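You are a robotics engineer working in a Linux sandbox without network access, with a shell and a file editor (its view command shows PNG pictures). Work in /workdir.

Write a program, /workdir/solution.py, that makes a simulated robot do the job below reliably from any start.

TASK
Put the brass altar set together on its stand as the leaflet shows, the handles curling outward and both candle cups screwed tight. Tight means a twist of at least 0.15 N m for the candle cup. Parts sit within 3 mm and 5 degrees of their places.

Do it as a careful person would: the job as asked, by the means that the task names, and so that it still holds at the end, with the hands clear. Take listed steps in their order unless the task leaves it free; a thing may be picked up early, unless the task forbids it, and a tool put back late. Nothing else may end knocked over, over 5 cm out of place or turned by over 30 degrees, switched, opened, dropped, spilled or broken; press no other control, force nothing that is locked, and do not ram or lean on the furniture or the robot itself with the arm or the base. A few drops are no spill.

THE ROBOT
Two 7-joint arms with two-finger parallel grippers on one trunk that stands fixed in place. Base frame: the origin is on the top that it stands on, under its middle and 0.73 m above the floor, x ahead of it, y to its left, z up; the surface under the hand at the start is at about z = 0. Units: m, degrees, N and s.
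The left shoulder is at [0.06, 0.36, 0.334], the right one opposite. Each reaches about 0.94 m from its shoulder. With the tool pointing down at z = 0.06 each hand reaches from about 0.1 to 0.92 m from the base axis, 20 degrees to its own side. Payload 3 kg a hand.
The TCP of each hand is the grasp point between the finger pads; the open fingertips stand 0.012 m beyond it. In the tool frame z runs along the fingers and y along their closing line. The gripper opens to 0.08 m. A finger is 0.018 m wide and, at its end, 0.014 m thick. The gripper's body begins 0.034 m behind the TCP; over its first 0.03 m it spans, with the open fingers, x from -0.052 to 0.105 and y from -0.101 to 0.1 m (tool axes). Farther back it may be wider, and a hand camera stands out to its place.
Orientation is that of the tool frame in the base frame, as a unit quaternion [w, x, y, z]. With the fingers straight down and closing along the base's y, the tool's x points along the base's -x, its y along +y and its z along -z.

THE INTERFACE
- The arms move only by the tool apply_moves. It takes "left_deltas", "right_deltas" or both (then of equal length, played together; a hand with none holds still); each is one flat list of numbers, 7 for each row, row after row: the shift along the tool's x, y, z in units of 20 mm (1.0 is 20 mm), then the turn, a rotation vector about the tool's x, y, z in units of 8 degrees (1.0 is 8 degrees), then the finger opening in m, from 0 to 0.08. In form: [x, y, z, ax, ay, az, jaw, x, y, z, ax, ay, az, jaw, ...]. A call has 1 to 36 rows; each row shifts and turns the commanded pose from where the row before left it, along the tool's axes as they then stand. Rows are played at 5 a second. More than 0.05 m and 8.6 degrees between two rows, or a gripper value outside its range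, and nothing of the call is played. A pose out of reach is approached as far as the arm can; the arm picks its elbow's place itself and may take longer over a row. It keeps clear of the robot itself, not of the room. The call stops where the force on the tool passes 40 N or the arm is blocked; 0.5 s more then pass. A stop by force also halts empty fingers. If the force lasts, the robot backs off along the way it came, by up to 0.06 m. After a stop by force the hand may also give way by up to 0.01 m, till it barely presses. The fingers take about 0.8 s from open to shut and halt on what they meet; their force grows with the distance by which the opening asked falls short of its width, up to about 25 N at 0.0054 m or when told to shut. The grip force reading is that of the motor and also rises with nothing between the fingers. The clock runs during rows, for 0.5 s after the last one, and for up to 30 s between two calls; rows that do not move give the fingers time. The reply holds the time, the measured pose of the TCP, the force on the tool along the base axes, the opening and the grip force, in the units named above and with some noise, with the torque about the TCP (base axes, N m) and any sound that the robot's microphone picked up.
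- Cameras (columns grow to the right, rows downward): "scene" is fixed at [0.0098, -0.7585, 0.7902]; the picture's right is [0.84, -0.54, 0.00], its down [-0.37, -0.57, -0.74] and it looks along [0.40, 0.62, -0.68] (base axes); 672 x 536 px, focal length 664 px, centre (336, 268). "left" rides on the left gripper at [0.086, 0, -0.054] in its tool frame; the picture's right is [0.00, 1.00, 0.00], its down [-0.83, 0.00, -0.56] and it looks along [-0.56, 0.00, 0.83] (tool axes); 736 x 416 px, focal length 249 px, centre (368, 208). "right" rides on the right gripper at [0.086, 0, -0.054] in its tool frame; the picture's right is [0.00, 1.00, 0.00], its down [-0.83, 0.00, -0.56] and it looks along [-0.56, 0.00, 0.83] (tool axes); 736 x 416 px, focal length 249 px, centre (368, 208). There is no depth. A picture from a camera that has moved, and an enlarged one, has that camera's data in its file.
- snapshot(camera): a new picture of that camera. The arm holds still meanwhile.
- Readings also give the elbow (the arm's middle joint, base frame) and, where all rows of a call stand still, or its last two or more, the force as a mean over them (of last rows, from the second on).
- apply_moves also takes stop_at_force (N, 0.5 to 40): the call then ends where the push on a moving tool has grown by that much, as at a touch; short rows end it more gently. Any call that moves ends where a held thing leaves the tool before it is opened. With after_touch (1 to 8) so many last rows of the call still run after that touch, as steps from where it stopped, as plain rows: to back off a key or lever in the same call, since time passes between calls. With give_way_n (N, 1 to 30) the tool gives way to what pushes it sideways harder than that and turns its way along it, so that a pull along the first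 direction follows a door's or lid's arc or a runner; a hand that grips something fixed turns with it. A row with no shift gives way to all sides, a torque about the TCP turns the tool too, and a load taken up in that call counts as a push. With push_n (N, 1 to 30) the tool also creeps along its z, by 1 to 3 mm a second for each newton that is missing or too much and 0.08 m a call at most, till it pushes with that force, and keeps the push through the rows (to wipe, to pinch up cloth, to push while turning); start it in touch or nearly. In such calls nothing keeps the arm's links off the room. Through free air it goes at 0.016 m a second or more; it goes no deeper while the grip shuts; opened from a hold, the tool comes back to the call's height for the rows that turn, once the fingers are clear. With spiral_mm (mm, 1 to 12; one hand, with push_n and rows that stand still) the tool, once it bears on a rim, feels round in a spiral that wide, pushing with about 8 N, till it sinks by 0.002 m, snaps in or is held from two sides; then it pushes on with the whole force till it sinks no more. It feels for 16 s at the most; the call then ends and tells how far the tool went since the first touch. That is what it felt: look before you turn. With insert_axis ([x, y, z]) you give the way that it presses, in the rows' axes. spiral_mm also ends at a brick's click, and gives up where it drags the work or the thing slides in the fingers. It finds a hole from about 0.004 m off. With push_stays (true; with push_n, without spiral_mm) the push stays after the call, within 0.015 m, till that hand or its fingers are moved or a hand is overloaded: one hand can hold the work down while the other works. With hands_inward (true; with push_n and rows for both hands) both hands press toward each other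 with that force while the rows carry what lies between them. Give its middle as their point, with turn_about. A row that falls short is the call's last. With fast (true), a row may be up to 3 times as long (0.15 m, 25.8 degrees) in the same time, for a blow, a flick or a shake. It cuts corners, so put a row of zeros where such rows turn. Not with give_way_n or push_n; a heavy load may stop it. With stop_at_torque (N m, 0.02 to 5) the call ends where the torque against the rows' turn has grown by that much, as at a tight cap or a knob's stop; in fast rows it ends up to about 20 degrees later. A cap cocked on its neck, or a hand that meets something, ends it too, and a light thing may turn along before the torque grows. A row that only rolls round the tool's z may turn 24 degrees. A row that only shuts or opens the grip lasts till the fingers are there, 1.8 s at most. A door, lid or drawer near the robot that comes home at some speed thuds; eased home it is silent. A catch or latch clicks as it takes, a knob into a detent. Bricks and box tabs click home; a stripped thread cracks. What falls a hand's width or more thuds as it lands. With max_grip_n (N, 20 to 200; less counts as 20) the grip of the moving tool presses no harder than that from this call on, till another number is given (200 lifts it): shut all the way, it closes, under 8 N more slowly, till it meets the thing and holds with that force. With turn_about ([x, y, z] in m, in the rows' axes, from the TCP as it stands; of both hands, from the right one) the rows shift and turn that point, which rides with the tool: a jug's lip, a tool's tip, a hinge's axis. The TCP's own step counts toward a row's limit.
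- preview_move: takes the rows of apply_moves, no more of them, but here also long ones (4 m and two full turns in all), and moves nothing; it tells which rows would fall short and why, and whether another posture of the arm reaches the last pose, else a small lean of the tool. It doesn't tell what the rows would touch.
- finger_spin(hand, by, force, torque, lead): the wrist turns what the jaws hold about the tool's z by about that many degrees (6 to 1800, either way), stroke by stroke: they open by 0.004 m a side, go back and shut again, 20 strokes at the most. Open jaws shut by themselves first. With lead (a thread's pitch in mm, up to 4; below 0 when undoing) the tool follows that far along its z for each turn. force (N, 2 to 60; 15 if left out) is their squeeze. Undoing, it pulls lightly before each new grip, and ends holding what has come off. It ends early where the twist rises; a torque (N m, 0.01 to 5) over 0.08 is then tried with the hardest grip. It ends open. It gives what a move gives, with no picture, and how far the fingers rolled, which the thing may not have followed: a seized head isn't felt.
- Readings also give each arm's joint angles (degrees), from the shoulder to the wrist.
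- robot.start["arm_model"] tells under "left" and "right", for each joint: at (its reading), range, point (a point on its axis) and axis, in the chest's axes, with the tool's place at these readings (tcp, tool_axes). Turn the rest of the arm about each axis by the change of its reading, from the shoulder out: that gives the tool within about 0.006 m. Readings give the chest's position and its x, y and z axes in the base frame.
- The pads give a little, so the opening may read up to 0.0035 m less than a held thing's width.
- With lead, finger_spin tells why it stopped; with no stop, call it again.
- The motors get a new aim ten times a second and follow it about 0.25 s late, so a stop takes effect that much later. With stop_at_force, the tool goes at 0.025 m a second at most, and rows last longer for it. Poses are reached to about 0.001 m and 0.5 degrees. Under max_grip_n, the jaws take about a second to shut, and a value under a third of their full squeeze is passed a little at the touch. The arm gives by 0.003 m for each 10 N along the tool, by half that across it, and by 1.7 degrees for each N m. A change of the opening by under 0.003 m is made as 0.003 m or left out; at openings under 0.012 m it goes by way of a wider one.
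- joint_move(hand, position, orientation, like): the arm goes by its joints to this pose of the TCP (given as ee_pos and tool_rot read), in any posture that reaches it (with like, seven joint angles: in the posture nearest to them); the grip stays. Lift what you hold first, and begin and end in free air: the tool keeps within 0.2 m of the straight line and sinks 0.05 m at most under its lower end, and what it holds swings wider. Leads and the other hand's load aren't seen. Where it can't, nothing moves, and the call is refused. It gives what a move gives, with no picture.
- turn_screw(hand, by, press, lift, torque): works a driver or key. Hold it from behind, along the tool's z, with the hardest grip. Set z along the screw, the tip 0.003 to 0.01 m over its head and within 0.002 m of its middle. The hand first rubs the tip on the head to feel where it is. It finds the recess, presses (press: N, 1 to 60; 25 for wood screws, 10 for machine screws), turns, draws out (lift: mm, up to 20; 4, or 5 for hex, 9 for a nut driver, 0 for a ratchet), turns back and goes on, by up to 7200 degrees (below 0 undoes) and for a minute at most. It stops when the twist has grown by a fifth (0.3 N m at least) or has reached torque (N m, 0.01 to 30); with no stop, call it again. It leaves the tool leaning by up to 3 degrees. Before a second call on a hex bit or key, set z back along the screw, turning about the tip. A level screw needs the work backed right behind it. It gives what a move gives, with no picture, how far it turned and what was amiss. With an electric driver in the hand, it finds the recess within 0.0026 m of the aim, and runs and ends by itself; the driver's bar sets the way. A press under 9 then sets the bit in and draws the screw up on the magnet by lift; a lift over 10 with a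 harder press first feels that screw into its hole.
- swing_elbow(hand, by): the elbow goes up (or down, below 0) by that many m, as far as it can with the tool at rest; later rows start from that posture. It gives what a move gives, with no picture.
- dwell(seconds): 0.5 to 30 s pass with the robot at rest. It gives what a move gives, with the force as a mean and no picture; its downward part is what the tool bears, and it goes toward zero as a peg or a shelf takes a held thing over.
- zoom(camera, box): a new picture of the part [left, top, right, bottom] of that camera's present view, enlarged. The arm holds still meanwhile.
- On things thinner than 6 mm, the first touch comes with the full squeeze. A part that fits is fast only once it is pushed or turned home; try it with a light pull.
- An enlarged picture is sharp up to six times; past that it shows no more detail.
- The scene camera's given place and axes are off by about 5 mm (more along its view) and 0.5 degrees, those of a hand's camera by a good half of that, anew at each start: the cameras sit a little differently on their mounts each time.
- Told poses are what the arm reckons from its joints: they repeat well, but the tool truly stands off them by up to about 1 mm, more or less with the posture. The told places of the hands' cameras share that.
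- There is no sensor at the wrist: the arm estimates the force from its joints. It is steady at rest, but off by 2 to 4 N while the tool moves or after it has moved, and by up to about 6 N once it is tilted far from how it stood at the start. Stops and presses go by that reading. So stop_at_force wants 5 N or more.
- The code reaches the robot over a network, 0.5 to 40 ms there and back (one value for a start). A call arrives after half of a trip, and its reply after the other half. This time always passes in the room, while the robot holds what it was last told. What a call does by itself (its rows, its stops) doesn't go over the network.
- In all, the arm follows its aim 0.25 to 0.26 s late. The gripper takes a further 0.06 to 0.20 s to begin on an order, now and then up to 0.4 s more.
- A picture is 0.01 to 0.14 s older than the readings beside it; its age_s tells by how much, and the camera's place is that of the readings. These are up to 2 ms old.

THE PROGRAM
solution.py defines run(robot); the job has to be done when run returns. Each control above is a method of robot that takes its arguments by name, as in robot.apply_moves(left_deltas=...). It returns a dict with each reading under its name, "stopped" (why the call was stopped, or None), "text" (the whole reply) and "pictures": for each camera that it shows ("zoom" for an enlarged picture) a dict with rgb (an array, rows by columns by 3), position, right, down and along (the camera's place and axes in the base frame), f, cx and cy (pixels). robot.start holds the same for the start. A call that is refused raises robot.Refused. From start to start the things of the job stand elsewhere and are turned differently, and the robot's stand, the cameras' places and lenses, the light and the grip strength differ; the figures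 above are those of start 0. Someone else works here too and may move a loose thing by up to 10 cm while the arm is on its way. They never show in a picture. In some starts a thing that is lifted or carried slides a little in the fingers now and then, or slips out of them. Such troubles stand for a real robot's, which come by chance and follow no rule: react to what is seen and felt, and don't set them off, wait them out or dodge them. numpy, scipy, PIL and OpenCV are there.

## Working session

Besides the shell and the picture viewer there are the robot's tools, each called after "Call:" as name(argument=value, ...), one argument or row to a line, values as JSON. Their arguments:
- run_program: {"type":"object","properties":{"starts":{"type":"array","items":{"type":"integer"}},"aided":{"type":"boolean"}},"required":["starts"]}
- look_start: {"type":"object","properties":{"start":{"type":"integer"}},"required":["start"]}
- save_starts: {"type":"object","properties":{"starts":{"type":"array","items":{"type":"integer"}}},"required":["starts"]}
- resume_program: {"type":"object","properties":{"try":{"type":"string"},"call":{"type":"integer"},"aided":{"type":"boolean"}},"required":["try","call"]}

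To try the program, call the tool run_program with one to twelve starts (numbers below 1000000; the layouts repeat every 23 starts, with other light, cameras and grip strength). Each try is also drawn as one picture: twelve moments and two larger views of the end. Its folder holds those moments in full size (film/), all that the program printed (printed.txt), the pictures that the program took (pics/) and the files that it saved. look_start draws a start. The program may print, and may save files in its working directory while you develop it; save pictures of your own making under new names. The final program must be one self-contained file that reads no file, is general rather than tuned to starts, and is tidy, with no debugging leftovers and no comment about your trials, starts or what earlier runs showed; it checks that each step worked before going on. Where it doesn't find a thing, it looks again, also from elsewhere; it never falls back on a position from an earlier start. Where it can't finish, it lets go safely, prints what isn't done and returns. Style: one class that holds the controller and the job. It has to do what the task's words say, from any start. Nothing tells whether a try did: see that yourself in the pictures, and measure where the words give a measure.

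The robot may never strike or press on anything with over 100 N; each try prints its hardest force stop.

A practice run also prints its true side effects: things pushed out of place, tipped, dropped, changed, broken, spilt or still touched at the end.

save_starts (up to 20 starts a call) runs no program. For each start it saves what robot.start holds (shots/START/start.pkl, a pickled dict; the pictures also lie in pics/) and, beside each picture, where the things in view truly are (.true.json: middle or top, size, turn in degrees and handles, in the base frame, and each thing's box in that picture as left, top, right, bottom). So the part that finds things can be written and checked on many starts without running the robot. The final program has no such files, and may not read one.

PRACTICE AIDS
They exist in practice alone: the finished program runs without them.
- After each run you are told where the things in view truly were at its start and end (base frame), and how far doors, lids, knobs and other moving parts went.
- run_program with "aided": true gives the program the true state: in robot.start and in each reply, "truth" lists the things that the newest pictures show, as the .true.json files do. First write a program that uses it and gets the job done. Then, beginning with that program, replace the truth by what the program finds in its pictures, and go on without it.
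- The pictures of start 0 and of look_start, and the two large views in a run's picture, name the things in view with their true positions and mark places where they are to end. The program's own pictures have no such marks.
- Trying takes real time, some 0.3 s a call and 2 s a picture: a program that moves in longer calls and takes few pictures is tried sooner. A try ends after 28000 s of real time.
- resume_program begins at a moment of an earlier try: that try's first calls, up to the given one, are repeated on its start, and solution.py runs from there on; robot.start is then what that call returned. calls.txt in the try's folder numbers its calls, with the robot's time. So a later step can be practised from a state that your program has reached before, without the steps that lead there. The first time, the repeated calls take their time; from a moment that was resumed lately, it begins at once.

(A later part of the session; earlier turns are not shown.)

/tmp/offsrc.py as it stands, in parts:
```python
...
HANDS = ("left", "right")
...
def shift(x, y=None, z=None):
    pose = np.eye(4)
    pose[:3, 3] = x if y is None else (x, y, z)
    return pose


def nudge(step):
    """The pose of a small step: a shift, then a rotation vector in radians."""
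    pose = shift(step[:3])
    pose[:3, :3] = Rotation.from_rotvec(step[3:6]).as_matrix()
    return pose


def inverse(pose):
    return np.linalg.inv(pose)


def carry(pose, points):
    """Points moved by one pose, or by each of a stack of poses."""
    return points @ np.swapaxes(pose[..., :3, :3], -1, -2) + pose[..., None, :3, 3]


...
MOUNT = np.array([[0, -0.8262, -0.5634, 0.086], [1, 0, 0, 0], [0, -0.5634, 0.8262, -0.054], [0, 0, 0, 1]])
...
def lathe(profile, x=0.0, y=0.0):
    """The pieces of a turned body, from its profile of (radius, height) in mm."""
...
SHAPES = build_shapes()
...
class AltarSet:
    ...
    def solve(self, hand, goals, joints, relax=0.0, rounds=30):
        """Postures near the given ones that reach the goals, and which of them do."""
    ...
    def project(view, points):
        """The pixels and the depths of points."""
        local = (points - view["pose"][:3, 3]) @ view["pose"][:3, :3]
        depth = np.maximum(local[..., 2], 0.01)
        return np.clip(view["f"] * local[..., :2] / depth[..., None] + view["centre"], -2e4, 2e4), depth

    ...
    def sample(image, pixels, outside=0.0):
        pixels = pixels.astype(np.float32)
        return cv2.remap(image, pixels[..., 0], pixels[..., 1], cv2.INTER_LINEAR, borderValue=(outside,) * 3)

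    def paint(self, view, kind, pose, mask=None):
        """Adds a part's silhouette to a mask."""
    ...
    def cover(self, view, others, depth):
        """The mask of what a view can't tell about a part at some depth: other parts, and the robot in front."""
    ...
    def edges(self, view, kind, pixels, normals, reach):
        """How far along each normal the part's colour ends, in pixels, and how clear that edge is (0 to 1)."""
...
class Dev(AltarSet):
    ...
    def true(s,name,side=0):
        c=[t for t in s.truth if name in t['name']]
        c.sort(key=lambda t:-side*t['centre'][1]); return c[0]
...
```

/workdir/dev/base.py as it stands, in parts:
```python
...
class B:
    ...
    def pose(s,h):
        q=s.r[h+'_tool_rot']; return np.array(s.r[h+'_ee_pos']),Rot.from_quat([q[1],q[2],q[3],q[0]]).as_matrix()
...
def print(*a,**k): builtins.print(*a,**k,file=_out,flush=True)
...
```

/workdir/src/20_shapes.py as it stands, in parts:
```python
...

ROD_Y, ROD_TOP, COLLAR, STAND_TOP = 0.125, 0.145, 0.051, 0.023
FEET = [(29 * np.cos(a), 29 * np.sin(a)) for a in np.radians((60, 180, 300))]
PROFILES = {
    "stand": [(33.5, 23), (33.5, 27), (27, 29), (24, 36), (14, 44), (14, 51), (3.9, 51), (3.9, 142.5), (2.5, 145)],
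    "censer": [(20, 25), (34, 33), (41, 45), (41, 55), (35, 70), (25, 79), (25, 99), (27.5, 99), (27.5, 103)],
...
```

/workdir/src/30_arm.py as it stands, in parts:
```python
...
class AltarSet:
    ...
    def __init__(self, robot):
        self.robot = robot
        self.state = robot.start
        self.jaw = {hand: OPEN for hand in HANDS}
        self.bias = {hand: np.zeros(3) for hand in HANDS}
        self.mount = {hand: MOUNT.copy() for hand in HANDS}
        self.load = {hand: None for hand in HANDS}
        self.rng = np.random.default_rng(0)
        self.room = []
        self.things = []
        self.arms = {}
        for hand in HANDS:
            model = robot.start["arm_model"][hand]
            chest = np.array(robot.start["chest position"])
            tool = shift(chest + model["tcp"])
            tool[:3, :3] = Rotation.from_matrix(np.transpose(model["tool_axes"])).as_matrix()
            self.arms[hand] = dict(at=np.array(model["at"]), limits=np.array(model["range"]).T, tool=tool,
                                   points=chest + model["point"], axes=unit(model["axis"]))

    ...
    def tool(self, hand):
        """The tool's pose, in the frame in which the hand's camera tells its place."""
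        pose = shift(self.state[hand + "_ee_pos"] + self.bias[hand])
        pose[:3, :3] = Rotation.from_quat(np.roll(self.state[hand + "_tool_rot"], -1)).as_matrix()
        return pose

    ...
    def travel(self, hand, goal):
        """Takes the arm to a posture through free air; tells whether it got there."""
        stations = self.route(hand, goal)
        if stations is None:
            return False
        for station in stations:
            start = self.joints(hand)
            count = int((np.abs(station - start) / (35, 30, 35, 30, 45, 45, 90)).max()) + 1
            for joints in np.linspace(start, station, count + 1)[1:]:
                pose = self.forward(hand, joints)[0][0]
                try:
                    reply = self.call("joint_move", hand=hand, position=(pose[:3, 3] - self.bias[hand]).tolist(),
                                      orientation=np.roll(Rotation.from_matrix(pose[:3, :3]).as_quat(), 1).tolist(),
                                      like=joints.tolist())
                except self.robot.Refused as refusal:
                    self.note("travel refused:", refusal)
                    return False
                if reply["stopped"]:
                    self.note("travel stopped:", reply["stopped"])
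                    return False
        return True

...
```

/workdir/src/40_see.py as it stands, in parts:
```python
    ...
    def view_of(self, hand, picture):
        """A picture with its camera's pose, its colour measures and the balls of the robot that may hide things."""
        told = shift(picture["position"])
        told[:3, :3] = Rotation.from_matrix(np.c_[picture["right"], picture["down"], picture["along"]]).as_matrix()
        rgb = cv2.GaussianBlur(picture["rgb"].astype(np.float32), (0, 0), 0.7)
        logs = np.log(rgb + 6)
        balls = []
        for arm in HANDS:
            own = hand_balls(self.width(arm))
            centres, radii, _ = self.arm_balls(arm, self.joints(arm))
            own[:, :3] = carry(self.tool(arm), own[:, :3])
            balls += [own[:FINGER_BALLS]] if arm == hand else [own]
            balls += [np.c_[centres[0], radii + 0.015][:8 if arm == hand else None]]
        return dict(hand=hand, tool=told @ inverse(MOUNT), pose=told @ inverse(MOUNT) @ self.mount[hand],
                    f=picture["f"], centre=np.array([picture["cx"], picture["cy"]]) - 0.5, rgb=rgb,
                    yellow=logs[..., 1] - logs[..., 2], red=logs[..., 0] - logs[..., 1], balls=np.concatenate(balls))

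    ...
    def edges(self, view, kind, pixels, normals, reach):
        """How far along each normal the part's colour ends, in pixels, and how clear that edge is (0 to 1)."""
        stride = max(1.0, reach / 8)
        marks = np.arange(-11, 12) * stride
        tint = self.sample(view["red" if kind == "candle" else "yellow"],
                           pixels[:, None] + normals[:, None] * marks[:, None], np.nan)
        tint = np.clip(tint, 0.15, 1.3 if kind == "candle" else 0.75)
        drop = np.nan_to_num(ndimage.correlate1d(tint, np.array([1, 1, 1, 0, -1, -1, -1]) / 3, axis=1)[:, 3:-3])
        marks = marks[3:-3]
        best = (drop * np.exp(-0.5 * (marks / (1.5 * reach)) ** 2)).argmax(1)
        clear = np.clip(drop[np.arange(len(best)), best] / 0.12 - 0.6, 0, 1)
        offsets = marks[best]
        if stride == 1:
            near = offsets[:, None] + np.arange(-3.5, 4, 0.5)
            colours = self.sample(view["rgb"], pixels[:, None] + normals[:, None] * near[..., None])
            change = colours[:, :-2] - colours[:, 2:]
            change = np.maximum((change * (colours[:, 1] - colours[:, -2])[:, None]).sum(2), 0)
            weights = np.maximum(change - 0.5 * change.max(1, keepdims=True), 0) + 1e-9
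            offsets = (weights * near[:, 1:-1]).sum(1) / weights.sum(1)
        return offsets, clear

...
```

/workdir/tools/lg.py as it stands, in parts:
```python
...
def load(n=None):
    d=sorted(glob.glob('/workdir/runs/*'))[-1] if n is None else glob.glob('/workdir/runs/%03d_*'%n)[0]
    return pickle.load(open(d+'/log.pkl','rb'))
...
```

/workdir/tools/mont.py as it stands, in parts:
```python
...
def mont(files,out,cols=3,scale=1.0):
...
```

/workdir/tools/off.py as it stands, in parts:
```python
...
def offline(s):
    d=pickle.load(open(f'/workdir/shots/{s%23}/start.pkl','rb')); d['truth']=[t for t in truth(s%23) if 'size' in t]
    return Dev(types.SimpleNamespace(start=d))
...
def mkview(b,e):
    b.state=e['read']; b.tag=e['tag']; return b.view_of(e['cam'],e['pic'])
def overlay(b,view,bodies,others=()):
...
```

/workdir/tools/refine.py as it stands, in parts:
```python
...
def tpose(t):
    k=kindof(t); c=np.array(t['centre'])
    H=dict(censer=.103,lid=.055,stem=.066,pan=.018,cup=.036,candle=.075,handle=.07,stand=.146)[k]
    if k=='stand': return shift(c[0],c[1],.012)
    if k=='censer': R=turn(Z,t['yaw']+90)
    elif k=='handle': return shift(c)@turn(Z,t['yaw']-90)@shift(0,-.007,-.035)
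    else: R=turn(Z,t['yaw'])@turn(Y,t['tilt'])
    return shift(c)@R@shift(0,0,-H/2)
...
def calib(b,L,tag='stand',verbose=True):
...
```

View /workdir/pics/m1.png

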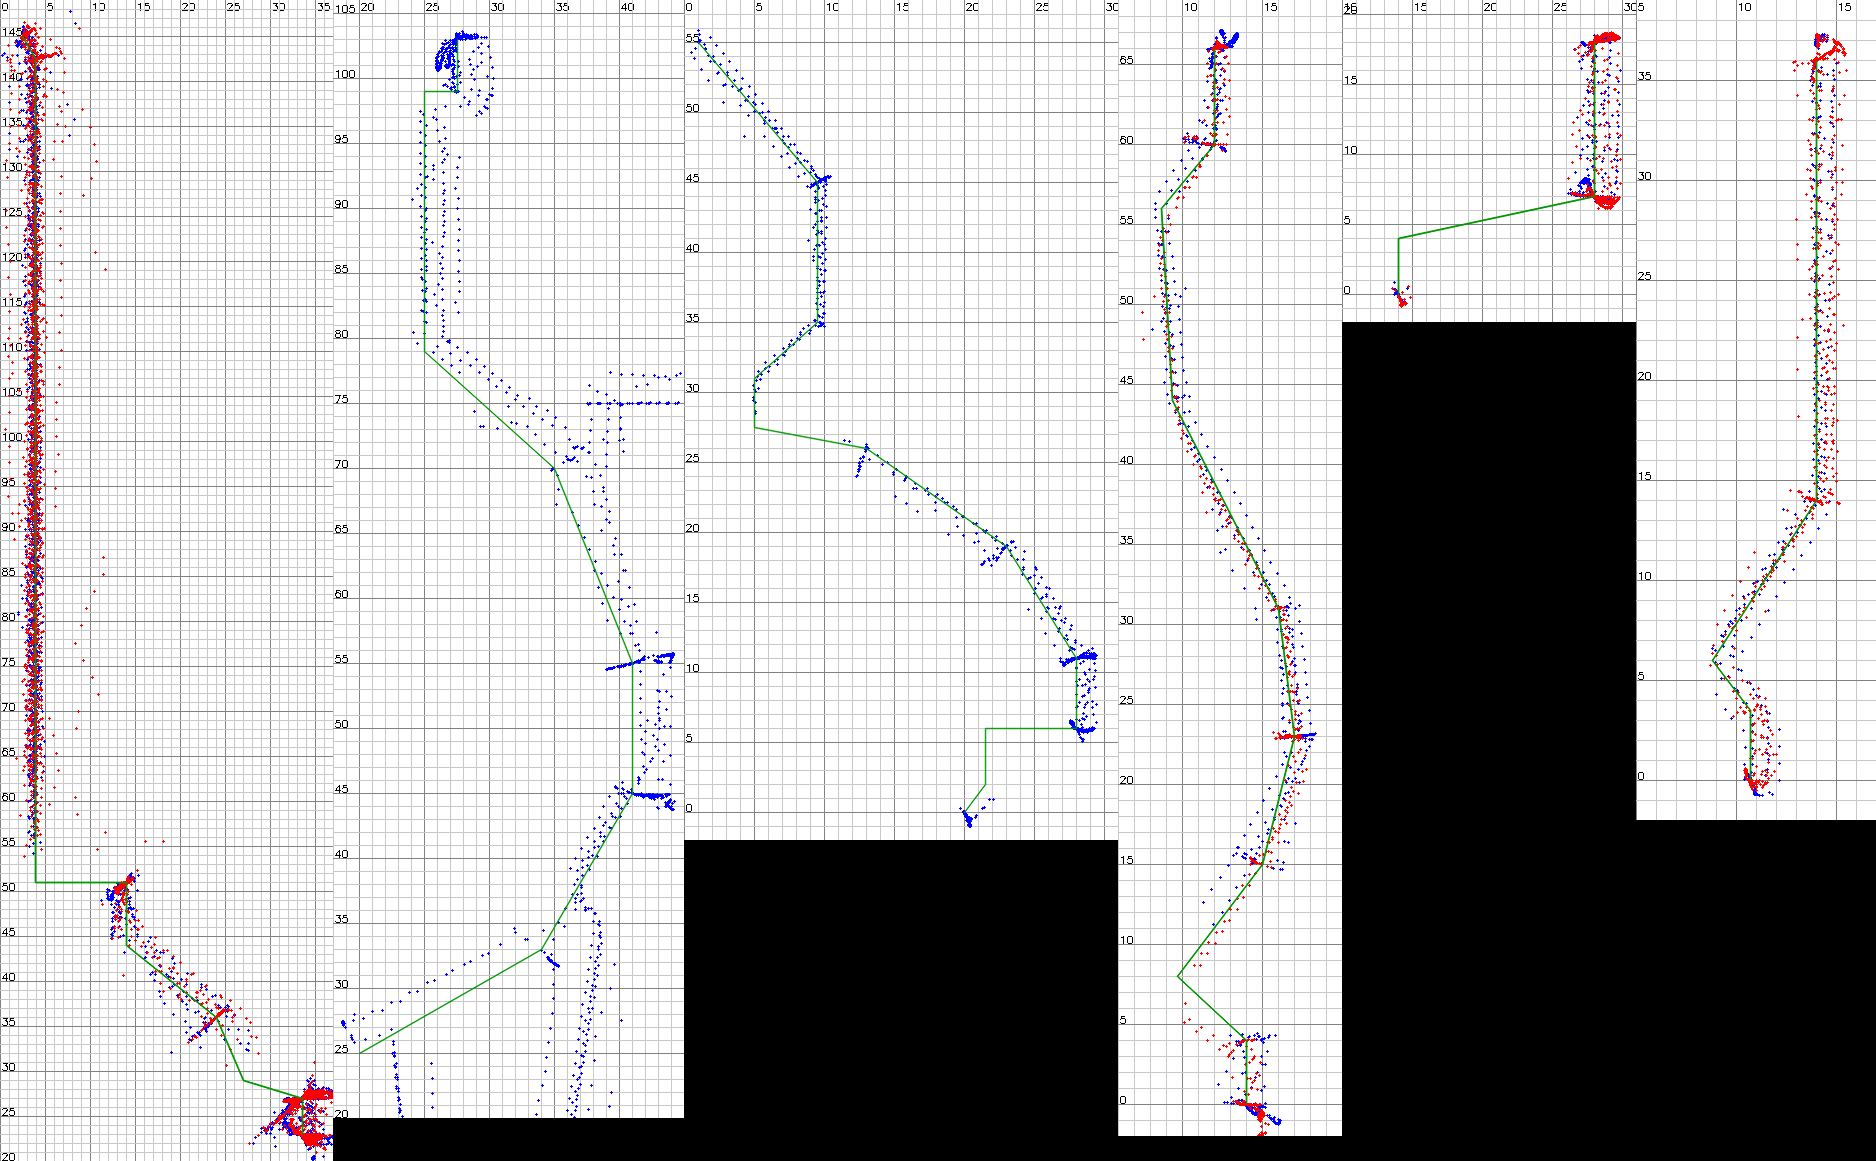

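```bash
cd /workdir && cat > tools/bundle.py <<'EOF'
exec(open('/workdir/tools/refine.py').read())
import copy
def outline_idx(b,view,kind,pose,hid):
    base=SHAPES[kind]; A=[];B=[];W=[];N=[];o=0
    spacing=max(4,0.001*view['f']/b.project(view,pose[:3,3])[1])
    for piece in base:
        px=b.project(view,carry(pose,piece))[0]
        hull=cv2.convexHull(px.astype('f4'),returnPoints=False)[:,0]; aft=np.roll(hull,-1)
        e=px[aft]-px[hull]; l=np.linalg.norm(e,axis=1)+1e-9; en=np.cumsum(l); m=np.arange(spacing/2,min(en[-1],6000),spacing); i=np.searchsorted(en,m)
        A.append(hull[i]+o);B.append(aft[i]+o);W.append((en[i]-m)/l[i]);N.append(e[i,::-1]*(1,-1)/l[i,None]);o+=len(piece)
    A,B,W,N=map(np.concatenate,(A,B,W,N)); allp=np.concatenate(base)
    p=allp[A]*W[:,None]+allp[B]*(1-W[:,None])
    if not len(p): return None
    uv,d=b.project(view,carry(pose,p)); ac=uv[:,None]+N[:,None]*np.array([[-3],[2],[4]])
    k=(b.sample(hid,ac,255).max(1)<64)&(b.sample(b.paint(view,kind,pose),ac[:,1:]).max(1)<128)
    if k.sum()<5: return None
    A,B,W,N,uv,d=A[k],B[k],W[k],N[k],uv[k],d[k]
    o,c=b.edges(view,kind,uv,N,8); k=c>.5
    return dict(A=A[k],B=B[k],W=W[k,None],N=N[k],uv=(uv+N*o[:,None])[k],s=(d/view['f'])[k])
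def bundle(b,obs,things,shape_fn,theta0,theta_sd,lens=(1e-6,1e-6),rounds=4,mount_sd=(.01,.02),view_sd=(4e-4,1e-5),key=lambda v:v['hand']):
    """obs: list of (view, thing index, others). shape_fn(theta)->dict kind->pieces"""
    names=list(theta0); th=np.array([theta0[n] for n in names],float); th0=th.copy(); sd=np.array([theta_sd.get(n,2.0) for n in names])
    cams=sorted({key(v) for v,_,_ in obs}); nt=len(th)
    mounts={c:np.r_[np.zeros(6),0,0,0,0,0] for c in cams}
    for v,_,_ in obs:
        d=inverse(v['tool']@MOUNT)@v['pose']; mounts[key(v)][:6]=np.r_[d[:3,3],Rotation.from_matrix(d[:3,:3]).as_rotvec()]; v.setdefault('f0',v['f']); v['off']=np.zeros(6)
    msd=np.array([mount_sd[0]]*3+[mount_sd[1]]*3+[lens[0],lens[1],.003,.003,.003]); vsd=np.array([view_sd[0]]*3+[view_sd[1]]*3)
    def campose(v,m,off): return shift(m[8:11]+off[:3])@v['tool']@MOUNT@nudge(m[:6])@nudge(np.r_[0,0,0,off[3:]])
    def res(v,S,pts,pose,m,off):
        p=pts[S['A']]*S['W']+pts[S['B']]*(1-S['W']); l=carry(inverse(campose(v,m,off))@pose,p); q=l[:,:2]/l[:,2:]
        q=q*(1+m[6]+m[7]*(q**2).sum(1,keepdims=True))
        return ((v['f0']*q+v['centre']-S['uv'])*S['N']).sum(1)*S['s']
    for rnd in range(rounds):
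        SHAPES.update(shape_fn(dict(zip(names,th))))
        SS=[]
        for v,i,oth in obs:
            m=mounts[key(v)]; v['pose']=campose(v,m,v['off']); v['f']=v['f0']*(1+m[6]); t=things[i]
            SS.append(outline_idx(b,v,t['kind'],t['pose'],b.cover(v,oth,b.project(v,t['pose'][:3,3])[1])))
        for inner in range(3):
            cat=lambda t:{k:np.concatenate(p) for k,p in shape_fn(dict(zip(names,t))).items()}
            P0=cat(th); PD=[cat(th+1e-3*np.eye(nt)[k]) for k in range(nt)]
            n=nt+11*len(cams)+6*len(things)+6*len(obs); H=np.zeros((n,n)); g=np.zeros(n); allr=[]
            for j,((v,i,oth),S) in enumerate(zip(obs,SS)):
                if S is None or len(S['A'])<5: allr.append(np.zeros(0)); continue
                t=things[i]; k=t['kind']; m=mounts[key(v)]; r=res(v,S,P0[k],t['pose'],m,v['off']); cols=[];J=[]
                for a in range(nt):
                    if PD[a][k].shape!=P0[k].shape: continue
                    if np.abs(PD[a][k]-P0[k]).max()>0: cols.append(a); J.append((res(v,S,PD[a][k],t['pose'],m,v['off'])-r)/1e-3)
                for a in range(11): cols.append(nt+11*cams.index(key(v))+a); J.append((res(v,S,P0[k],t['pose'],m+1e-6*np.eye(11)[a],v['off'])-r)/1e-6)
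                for a in range(6):
                    cols.append(nt+11*len(cams)+6*i+a); J.append((res(v,S,P0[k],t['pose']@nudge(1e-6*np.eye(6)[a]),m,v['off'])-r)/1e-6)
                    cols.append(nt+11*len(cams)+6*len(things)+6*j+a); J.append((res(v,S,P0[k],t['pose'],m,v['off']+1e-6*np.eye(6)[a])-r)/1e-6)
                J=np.array(J).T; sc=np.maximum(.00015,.4*S['s']); w=1/(1+(r/(sc*(4 if rnd<2 else 2)))**2)**2/(3*sc)**2
                H[np.ix_(cols,cols)]+=J.T@(J*w[:,None]); g[cols]+=J.T@(w*r); allr.append(r)
            sds=np.r_[sd,np.tile(msd,len(cams)),np.concatenate([t['sd'] for t in things]),np.tile(vsd,len(obs))]
            cur=np.r_[th-th0,np.concatenate([mounts[c] for c in cams]),np.concatenate([t.setdefault('tot',np.zeros(6)) for t in things]),np.concatenate([v['off'] for v,_,_ in obs])]
            H+=np.diag(sds**-2.); st=-np.linalg.solve(H,g+cur/sds**2)
            th+=st[:nt]; o=nt
            for c in cams: mounts[c]+=st[o:o+11]; o+=11
            for t in things: t['pose']=t['pose']@nudge(st[o:o+6]); t['tot']+=st[o:o+6]; o+=6
            for v,_,_ in obs: v['off']+=st[o:o+6]; o+=6
    err=np.sqrt(np.diag(np.linalg.inv(H)))
    print('median |r| mm %.3f'%(1000*np.median(np.abs(np.concatenate(allr)))),'per view',[round(1000*np.median(abs(r)),2) if len(r) else None for r in allr].__repr__().replace('np.float64','').replace('(','').replace(')',''))
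    print(' '.join('%s=%.2f(%.2f)'%(a,x,e) for a,x,e in zip(names,th,err)))
    for k,c in enumerate(cams): m=mounts[c]; print(c,'t',(m[:3]*1000).round(2),'r',np.degrees(m[3:6]).round(2),'f %.4f k %.4f'%(m[6],m[7]),'w',(m[8:]*1000).round(2),'sd',(err[nt+11*k:nt+11*k+8]*1000).round(2))
    print('view off sd',(np.std([v['off'] for v,_,_ in obs],0)*1000).round(2))
    for v,_,_ in obs: m=mounts[key(v)]; v['pose']=campose(v,m,v['off']); v['f']=v['f0']*(1+m[6])
    SHAPES.update(shape_fn(dict(zip(names,th))))
    return dict(zip(names,th)),mounts
EOF
cat > /tmp/t3.py <<'EOF'
exec(open('/workdir/tools/bundle.py').read())
def sf(t):
    pr=[(t['r0'],23),(t['r0'],t['z0']),(t['r1'],t['z1']),(t['r2'],t['z2']),(t['r3'],t['z3']),(t['r3'],t['z4']),(t['rr'],t['z4']),(t['rr'],t['z5']),(2.5,t['z6'])]
    return dict(stand=[p for s in(-1,1) for p in lathe(pr,y=s*t['y'])])
T0=dict(r0=33.5,z0=27,r1=27,z1=29,r2=24,z2=36,r3=14,z3=44,z4=51,rr=3.9,z5=142.5,z6=145,y=125)
for run,s,tag in ((10,2,'stand'),(9,0,'cal_full')):
  for lens in ((1e-6,1e-6),(.03,1e-6),(.03,.03)):
    b=offline(s); L=load(run); SHAPES.update(sf(T0))
    C=calib(b,L,tag,False)
    st=dict(kind='stand',pose=tpose(b.true('rosewood')),sd=[1e-5]*6)
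    obs=[(v,0,[]) for h in HANDS for v in C[h][1]]
    print('--',run,lens)
    th,m=bundle(b,obs,[st],sf,T0,{},lens=lens)
    print([np.mean([mkview(b,e)['tool'][:3,3]-e['read'][h+'_ee_pos'] for e in L if e['cam']==h and e['tag']==tag],0)*1000 for h in HANDS])
EOF
python3 /tmp/t3.py
```

```text
-- 10 (1e-06, 1e-06)
median |r| mm 0.162 per view [0.1, 0.13, 0.16, 0.12, 0.14, 0.18, 0.14, 0.2, 0.17, 0.24, 0.24, 0.12, 0.07, 0.13, 0.27, 0.21, 0.17, 0.14, 0.18, 0.15, 0.15, 0.25, 0.24, 0.38, 0.1, 0.08]
r0=33.73(0.06) z0=24.33(0.14) r1=27.80(0.73) z1=30.04(0.78) r2=23.43(1.16) z2=34.99(1.26) r3=14.25(0.14) z3=43.67(0.44) z4=47.28(0.20) rr=3.72(0.02) z5=139.24(0.32) z6=141.49(0.24) y=121.86(0.20)
left t [-0.76  0.4  -1.26] r [-0.33 -0.09 -0.26] f -0.0000 k -0.0000 w [ 1.12 -1.56 -3.75] sd [0.17 0.21 0.51 0.4  0.38 0.2  0.   0.  ]
right t [-1.59  0.46  2.77] r [ 0.08 -0.2  -0.17] f -0.0000 k -0.0000 w [-0.44  2.21 -4.63] sd [0.16 0.18 0.5  0.37 0.41 0.21 0.   0.  ]
view off sd [0.37 0.39 0.53 0.   0.   0.  ]
[array([-1.2006,  0.7378,  0.3863]), array([ 0.757 , -1.3025,  0.6608])]
-- 10 (0.03, 1e-06)
median |r| mm 0.164 per view [0.1, 0.17, 0.15, 0.14, 0.11, 0.19, 0.13, 0.19, 0.19, 0.24, 0.26, 0.13, 0.08, 0.12, 0.28, 0.19, 0.14, 0.15, 0.19, 0.13, 0.17, 0.24, 0.23, 0.39, 0.1, 0.08]
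r0=33.70(0.06) z0=24.41(0.15) r1=27.66(0.65) z1=30.37(0.69) r2=23.18(1.36) z2=35.10(1.38) r3=14.20(0.15) z3=43.73(0.43) z4=47.39(0.21) rr=3.71(0.02) z5=138.93(0.32) z6=141.25(0.24) y=121.88(0.20)
left t [-0.52  0.32  0.23] r [-0.35 -0.14 -0.26] f -0.0064 k -0.0000 w [ 1.08 -1.57 -3.85] sd [0.18 0.21 0.63 0.41 0.41 0.2  1.55 0.  ]
right t [-1.71  0.39  3.55] r [ 0.07 -0.18 -0.18] f -0.0034 k -0.0000 w [-0.45  2.21 -4.68] sd [0.16 0.18 0.6  0.41 0.43 0.21 1.4  0.  ]
view off sd [0.37 0.42 0.52 0.   0.   0.  ]
[array([-1.2006,  0.7378,  0.3863]), array([ 0.757 , -1.3025,  0.6608])]
-- 10 (0.03, 0.03)
median |r| mm 0.549 per view [0.39, 0.56, 0.74, 0.61, 0.24, 0.87, 0.37, 2.08, 2.2, 2.03, 2.59, 3.71, 0.25, 0.39, 0.48, 0.58, 2.37, 0.3, 0.5, 0.49, 0.62, 0.5, 0.75, 0.93, 0.11, 0.08]
r0=33.83(0.07) z0=23.87(0.16) r1=27.61(0.75) z1=30.11(0.80) r2=22.83(1.43) z2=34.83(1.40) r3=14.19(0.19) z3=43.84(0.50) z4=50.93(2.00) rr=3.71(0.02) z5=139.54(0.62) z6=141.65(0.85) y=121.85(0.21)
left t [-0.32  0.02  0.86] r [-0.4  -0.19 -0.23] f -0.0069 k -0.0081 w [ 1.2  -1.5  -4.08] sd [0.28 0.29 1.19 0.71 0.82 0.42 3.55 4.12]
right t [-1.62  0.53  3.2 ] r [ 0.12 -0.2  -0.18] f -0.0007 k -0.0030 w [-0.43  2.26 -4.79] sd [0.26 0.27 0.98 0.86 0.86 0.45 3.22 3.93]
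view off sd [0.37 0.35 0.47 0.   0.   0.  ]
[array([-1.2006,  0.7378,  0.3863]), array([ 0.757 , -1.3025,  0.6608])]
-- 9 (1e-06, 1e-06)
median |r| mm 0.132 per view [0.12, 0.1, 0.12, 0.1, 0.12, 0.24, 0.13, 0.13, 0.1, 0.16, 0.16, 0.17, 0.1, 0.11, 0.11, 0.24, 0.14, 0.1, 0.11, 0.11, 0.17, 0.16]
r0=34.04(0.11) z0=23.46(0.18) r1=27.06(1.99) z1=29.04(2.00) r2=23.33(1.23) z2=35.40(1.43) r3=13.70(0.45) z3=44.17(1.91) z4=47.85(0.57) rr=3.63(0.02) z5=139.77(0.42) z6=141.78(0.40) y=122.58(0.37)
left t [-1.65 -0.09  1.29] r [ 0.16  0.22 -0.17] f -0.0000 k -0.0000 w [ 0.53  1.31 -3.68] sd [0.26 0.31 1.05 0.59 0.63 0.21 0.   0.  ]
right t [1.15 2.44 3.34] r [-0.11 -0.25  0.15] f 0.0000 k 0.0000 w [-0.88 -1.77 -4.2 ] sd [0.24 0.3  1.04 0.57 0.58 0.22 0.   0.  ]
view off sd [0.25 0.19 0.22 0.   0.   0.  ]
[array([-0.1988, -1.0922,  0.3639]), array([0.9352, 1.277 , 0.7306])]
-- 9 (0.03, 1e-06)
median |r| mm 0.132 per view [0.12, 0.1, 0.12, 0.11, 0.12, 0.23, 0.13, 0.13, 0.1, 0.16, 0.16, 0.17, 0.1, 0.11, 0.11, 0.23, 0.14, 0.11, 0.11, 0.1, 0.17, 0.15]
r0=34.06(0.12) z0=23.48(0.19) r1=27.07(1.99) z1=29.05(1.99) r2=23.37(1.21) z2=35.44(1.42) r3=13.69(0.49) z3=44.00(2.00) z4=47.90(0.63) rr=3.63(0.03) z5=139.81(0.42) z6=141.81(0.42) y=122.63(0.43)
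left t [-1.66 -0.11  1.38] r [ 0.16  0.22 -0.17] f -0.0007 k -0.0000 w [ 0.53  1.31 -3.67] sd [0.26 0.33 1.1  0.68 0.63 0.21 2.09 0.  ]
right t [1.15 2.43 3.23] r [-0.11 -0.25  0.15] f -0.0000 k 0.0000 w [-0.88 -1.77 -4.17] sd [0.24 0.31 1.09 0.66 0.58 0.22 2.02 0.  ]
view off sd [0.25 0.19 0.22 0.   0.   0.  ]
[array([-0.1988, -1.0922,  0.3639]), array([0.9352, 1.277 , 0.7306])]
-- 9 (0.03, 0.03)
median |r| mm 0.129 per view [0.12, 0.1, 0.13, 0.11, 0.11, 0.24, 0.13, 0.12, 0.1, 0.16, 0.17, 0.16, 0.1, 0.1, 0.11, 0.25, 0.14, 0.1, 0.12, 0.1, 0.16, 0.15]
r0=34.07(0.12) z0=23.47(0.19) r1=27.08(1.98) z1=29.05(1.99) r2=23.36(1.21) z2=35.47(1.41) r3=13.67(0.49) z3=44.01(2.00) z4=47.90(0.63) rr=3.63(0.03) z5=139.78(0.42) z6=141.76(0.42) y=122.62(0.43)
left t [-1.66 -0.22  1.98] r [ 0.14  0.22 -0.17] f -0.0015 k -0.0066 w [ 0.53  1.31 -3.7 ] sd [0.26 0.33 1.2  0.69 0.63 0.21 2.12 4.7 ]
right t [1.15 2.42 3.3 ] r [-0.11 -0.25  0.15] f -0.0002 k 0.0001 w [-0.88 -1.77 -4.18] sd [0.24 0.31 1.17 0.67 0.58 0.22 2.03 4.86]
view off sd [0.25 0.19 0.22 0.   0.   0.  ]
[array([-0.1988, -1.0922,  0.3639]), array([0.9352, 1.277 , 0.7306])]
```

```bash
cd /workdir && cat > /tmp/t4.py <<'EOF'
exec(open('/workdir/tools/bundle.py').read())
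exec(open('/tmp/t3.py').read().split('for run')[0].split('\n',1)[1])
b=offline(2); L=load(10); SHAPES.update(sf(T0))
C=calib(b,L,'stand',False)
st=dict(kind='stand',pose=tpose(b.true('rosewood')),sd=[1e-5]*6)
obs=[(v,0,[]) for h in HANDS for v in C[h][1]]
th,m=bundle(b,obs,[st],sf,T0,{})
ims=[]
for k,c in ((8,.122),(9,.122),(22,-.122),(23,-.122)):
    v=obs[k][0]; im=overlay(b,v,[st]); raw=v['rgb'][...,::-1].clip(0,255).astype('u1')
    u=b.project(v,np.array([.335,-.005+c,.042]))[0].astype(int); x0=np.clip(u[0]-130,0,736-260); y0=np.clip(u[1]-100,0,216)
    ims+=[raw[y0:y0+200,x0:x0+260],im[y0:y0+200,x0:x0+260]]
mont(ims,'/workdir/pics/m1.png',4,1.8)
EOF
python3 /tmp/t4.py >/dev/null
```

```text
(no output)
```

View /workdir/pics/m1.png

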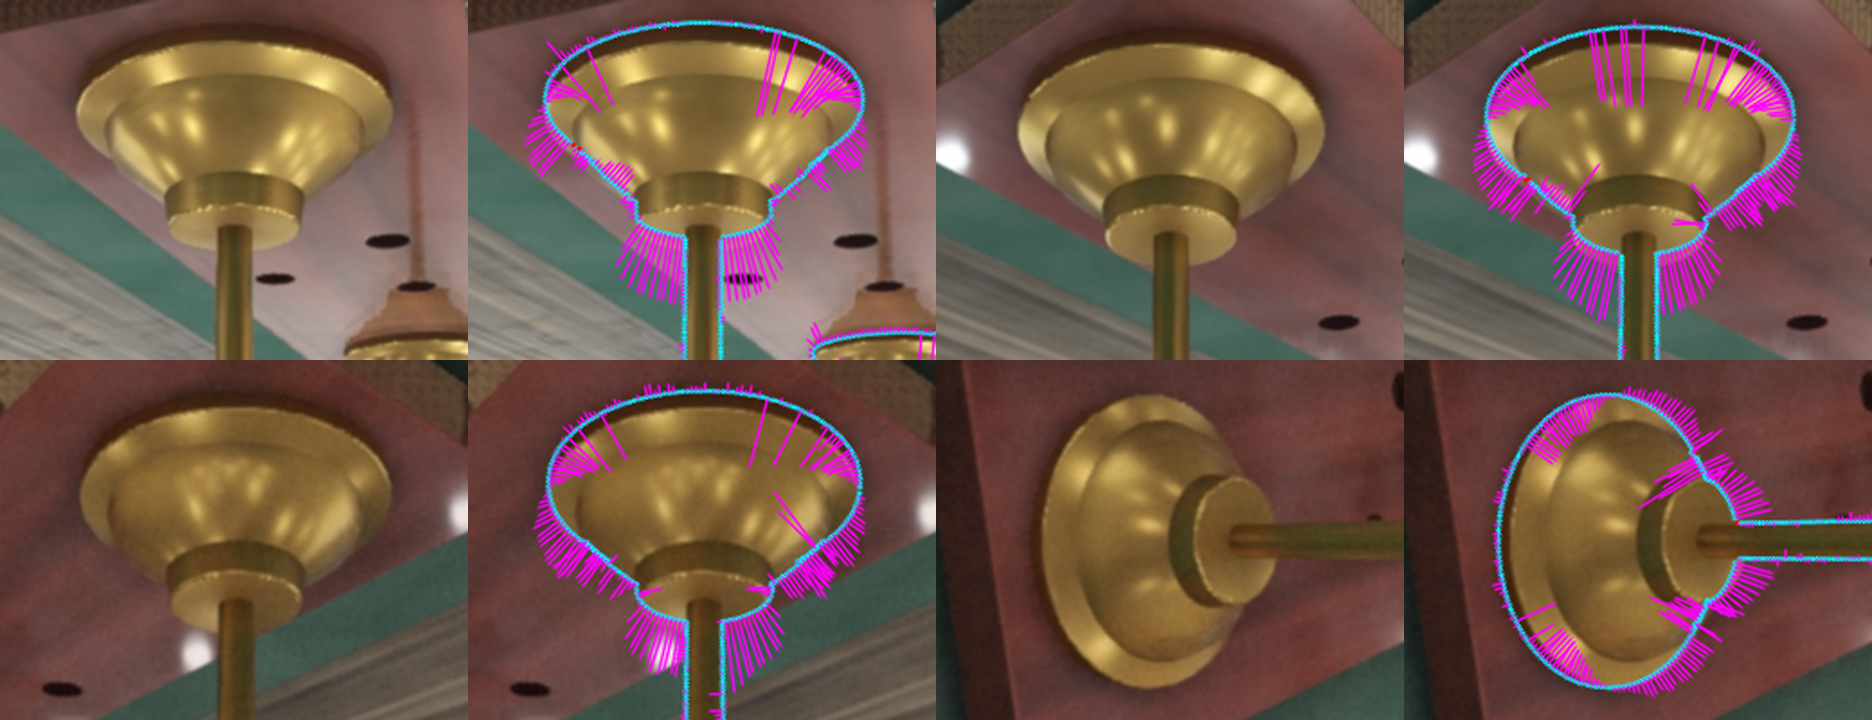

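```bash
cd /workdir && python3 - <<'EOF'
import re
s=open('src/30_arm.py').read()
s=s.replace("        self.bias = {hand: np.zeros(3) for hand in HANDS}\n","        self.offsets = {hand: [] for hand in HANDS}\n")
s=s.replace('''        """The tool's pose, in the frame in which the hand's camera tells its place."""
        pose = shift(self.state[hand + "_ee_pos"] + self.bias[hand])''','''        pose = shift(self.state[hand + "_ee_pos"])''')
s=s.replace("position=(pose[:3, 3] - self.bias[hand]).tolist()","position=pose[:3, 3].tolist()")
open('src/30_arm.py','w').write(s)
s=open('src/40_see.py').read()
s=s.replace('''        rgb = cv2.GaussianBlur(''','''        tool = told @ inverse(MOUNT)
        self.offsets[hand].append(tool[:3, 3] - self.state[hand + "_ee_pos"])
        tool[:3, 3] -= np.median(self.offsets[hand], 0)
        rgb = cv2.GaussianBlur(''')
s=s.replace('''        return dict(hand=hand, tool=told @ inverse(MOUNT), pose=told @ inverse(MOUNT) @ self.mount[hand],
                    f=picture["f"], centre=np.array([picture["cx"], picture["cy"]]) - 0.5, rgb=rgb,
                    yellow=logs[..., 1] - logs[..., 2], red=logs[..., 0] - logs[..., 1], balls=np.concatenate(balls))''','''        return dict(hand=hand, tool=tool, pose=tool @ self.mount[hand], f=picture["f"], balls=np.concatenate(balls),
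                    centre=np.array([picture["cx"], picture["cy"]]) - 0.5, rgb=rgb, yellow=logs[..., 1] - logs[..., 2],
                    red=0.6 * (logs[..., 0] - logs[..., 1]), gold=(rgb[..., 1] - rgb[..., 2]) / 75)''')
s=s.replace('''view["red" if kind == "candle" else "yellow"],''','''view[{"candle": "red", "stand": "gold"}.get(kind, "yellow")],''')
s=s.replace("np.clip(tint, 0.15, 1.3 if kind == \"candle\" else 0.75)","np.clip(tint, 0.15, 0.75)")
open('src/40_see.py','w').write(s)
s=open('src/20_shapes.py').read()
s=s.replace("0.125, 0.145","0.122, 0.145").replace("[(33.5, 23), (33.5, 27), (27, 29), (24, 36), (14, 44), (14, 51), (3.9, 51), (3.9, 142.5), (2.5, 145)]","[(34, 26.9), (34, 27), (26, 30), (23.5, 37), (14, 46), (14, 51), (3.8, 51), (3.8, 142.5), (2.5, 145)]")
open('src/20_shapes.py','w').write(s)
s=open('tools/refine.py').read()
s=s.replace("abs(p[:,1])-.125","abs(p[:,1])-.122")
open('tools/refine.py','w').write(s)
EOF
cat > /tmp/t3.py <<'EOF'
exec(open('/workdir/tools/bundle.py').read())
def sf(t):
    pr=[(t['r0'],t['z0']-.1),(t['r0'],t['z0']),(t['r1'],t['z1']),(t['r2'],t['z2']),(t['r3'],t['z3']),(t['r3'],t['z4']),(t['rr'],t['z4']),(t['rr'],t['z5']),(2.5,t['z6'])]
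    return dict(stand=[p for s in(-1,1) for p in lathe(pr,y=s*t['y'])])
T0=dict(r0=34,z0=27,r1=26,z1=30,r2=23.5,z2=37,r3=14,z3=46,z4=51,rr=3.8,z5=142.5,z6=145,y=122)
for run,s,tag in ((10,2,'stand'),(9,0,'cal_full')):
  for lens in ((1e-6,1e-6),(.03,1e-6)):
    b=offline(s); L=load(run); SHAPES.update(sf(T0))
    C=calib(b,L,tag)
    st=dict(kind='stand',pose=tpose(b.true('rosewood')),sd=[1e-5]*6)
    obs=[(v,0,[]) for h in HANDS for v in C[h][1]]
    print('--',run,lens)
    th,m=bundle(b,obs,[st],sf,T0,dict(z6=.01),lens=lens)
EOF
python3 /tmp/t3.py
```

```text
left [334.6773  -4.4077  12.7675] [-0.01  0.1  -0.04] 0.93 mount [-0.34  0.01 -2.34] [-0.3  -0.2  -0.24] bias [ 0.0723  0.0757 -0.0009] viewoff 0.18
right [334.8695  -5.8256  14.0206] [-0.04  0.06 -0.08] 0.89 mount [-1.72  0.65  1.19] [ 0.1 -0.2 -0.1] bias [ 0.099  -0.0168 -0.0006] viewoff 0.2
-- 10 (1e-06, 1e-06)
median |r| mm 0.127 per view [0.1, 0.13, 0.12, 0.12, 0.1, 0.15, 0.11, 0.13, 0.18, 0.13, 0.15, 0.08, 0.07, 0.1, 0.24, 0.15, 0.17, 0.14, 0.22, 0.11, 0.15, 0.18, 0.14, 0.14, 0.1, 0.07]
r0=33.79(0.06) z0=27.86(0.21) r1=27.82(0.91) z1=30.84(1.39) r2=25.10(0.54) z2=36.64(0.62) r3=13.62(0.11) z3=46.58(0.41) z4=51.86(0.21) rr=3.73(0.02) z5=142.84(0.23) z6=145.00(0.01) y=121.61(0.20)
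left t [-0.41 -0.1  -1.31] r [-0.32 -0.18 -0.26] f -0.0000 k -0.0000 w [ 0.23 -0.76 -0.01] sd [0.17 0.21 0.51 0.37 0.36 0.19 0.   0.  ]
right t [-2.1   0.64  2.07] r [ 0.1  -0.11 -0.17] f -0.0000 k 0.0000 w [ 0.16  0.94 -1.35] sd [0.16 0.18 0.5  0.37 0.4  0.21 0.   0.  ]
view off sd [0.24 0.18 0.21 0.   0.   0.  ]
left [334.6773  -4.4077  12.7675] [-0.01  0.1  -0.04] 0.93 mount [-0.34  0.01 -2.34] [-0.3  -0.2  -0.24] bias [ 0.0723  0.0757 -0.0009] viewoff 0.18
right [334.8695  -5.8256  14.0206] [-0.04  0.06 -0.08] 0.89 mount [-1.72  0.65  1.19] [ 0.1 -0.2 -0.1] bias [ 0.099  -0.0168 -0.0006] viewoff 0.2
-- 10 (0.03, 1e-06)
median |r| mm 0.129 per view [0.1, 0.14, 0.12, 0.13, 0.1, 0.16, 0.1, 0.13, 0.18, 0.13, 0.15, 0.08, 0.07, 0.1, 0.24, 0.15, 0.16, 0.14, 0.23, 0.11, 0.15, 0.18, 0.15, 0.14, 0.11, 0.07]
r0=33.78(0.06) z0=27.90(0.22) r1=27.47(0.98) z1=30.75(1.44) r2=25.09(0.54) z2=36.73(0.63) r3=13.61(0.11) z3=46.49(0.43) z4=51.90(0.21) rr=3.73(0.02) z5=142.73(0.23) z6=145.00(0.01) y=121.62(0.20)
left t [-0.36 -0.13 -0.99] r [-0.33 -0.19 -0.26] f -0.0013 k -0.0000 w [ 0.22 -0.76 -0.  ] sd [0.18 0.21 0.61 0.38 0.39 0.19 1.48 0.  ]
right t [-2.1   0.61  2.25] r [ 0.09 -0.11 -0.17] f -0.0007 k 0.0000 w [ 0.16  0.94 -1.33] sd [0.16 0.18 0.58 0.39 0.4  0.21 1.32 0.  ]
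view off sd [0.24 0.17 0.21 0.   0.   0.  ]
left [334.7119  -5.274   11.9392] [ 0.01 -0.   -0.13] 0.95 mount [-1.25 -0.18  2.44] [ 0.15  0.14 -0.06] bias [ 0.0012 -0.0569 -0.1216] viewoff 0.13
right [335.08    -4.4201  12.1178] [ 0.12 -0.04  0.24] 0.96 mount [0.57 1.88 4.6 ] [-0.2  -0.15 -0.09] bias [ 0.0345 -0.0195 -0.0105] viewoff 0.16
-- 9 (1e-06, 1e-06)
median |r| mm 0.126 per view [0.13, 0.09, 0.13, 0.11, 0.12, 0.27, 0.13, 0.14, 0.11, 0.15, 0.15, 0.16, 0.09, 0.1, 0.1, 0.23, 0.14, 0.1, 0.12, 0.1, 0.14, 0.14]
r0=33.97(0.10) z0=27.01(0.39) r1=26.00(2.00) z1=30.00(2.00) r2=24.53(1.19) z2=37.28(1.40) r3=13.94(0.45) z3=46.02(2.00) z4=51.03(0.64) rr=3.62(0.03) z5=142.95(0.25) z6=145.00(0.01) y=122.15(0.36)
left t [-1.62  0.    2.22] r [ 0.17  0.21 -0.17] f -0.0000 k -0.0000 w [0.33 0.27 0.16] sd [0.26 0.31 1.04 0.59 0.64 0.21 0.   0.  ]
right t [1.2  2.5  4.28] r [-0.1  -0.26  0.15] f 0.0000 k 0.0000 w [ 0.02 -0.47 -0.08] sd [0.24 0.3  1.02 0.57 0.58 0.23 0.   0.  ]
view off sd [0.26 0.2  0.18 0.   0.   0.  ]
left [334.7119  -5.274   11.9392] [ 0.01 -0.   -0.13] 0.95 mount [-1.25 -0.18  2.44] [ 0.15  0.14 -0.06] bias [ 0.0012 -0.0569 -0.1216] viewoff 0.13
right [335.08    -4.4201  12.1178] [ 0.12 -0.04  0.24] 0.96 mount [0.57 1.88 4.6 ] [-0.2  -0.15 -0.09] bias [ 0.0345 -0.0195 -0.0105] viewoff 0.16
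-- 9 (0.03, 1e-06)
median |r| mm 0.125 per view [0.12, 0.09, 0.13, 0.1, 0.11, 0.26, 0.13, 0.14, 0.11, 0.15, 0.15, 0.16, 0.09, 0.1, 0.1, 0.23, 0.14, 0.1, 0.11, 0.1, 0.14, 0.14]
r0=33.94(0.12) z0=27.06(0.40) r1=26.00(2.00) z1=30.00(2.00) r2=24.44(1.20) z2=37.25(1.40) r3=13.89(0.45) z3=46.02(2.00) z4=51.10(0.63) rr=3.62(0.03) z5=142.99(0.24) z6=145.00(0.01) y=122.05(0.42)
left t [-1.65  0.06  2.33] r [ 0.18  0.22 -0.17] f 0.0005 k -0.0000 w [0.33 0.27 0.18] sd [0.26 0.33 1.09 0.68 0.63 0.21 2.06 0.  ]
right t [1.17 2.55 4.19] r [-0.1  -0.25  0.15] f 0.0011 k 0.0000 w [ 0.02 -0.47 -0.03] sd [0.24 0.31 1.08 0.66 0.59 0.22 2.03 0.  ]
view off sd [0.27 0.2  0.18 0.   0.   0.  ]
```

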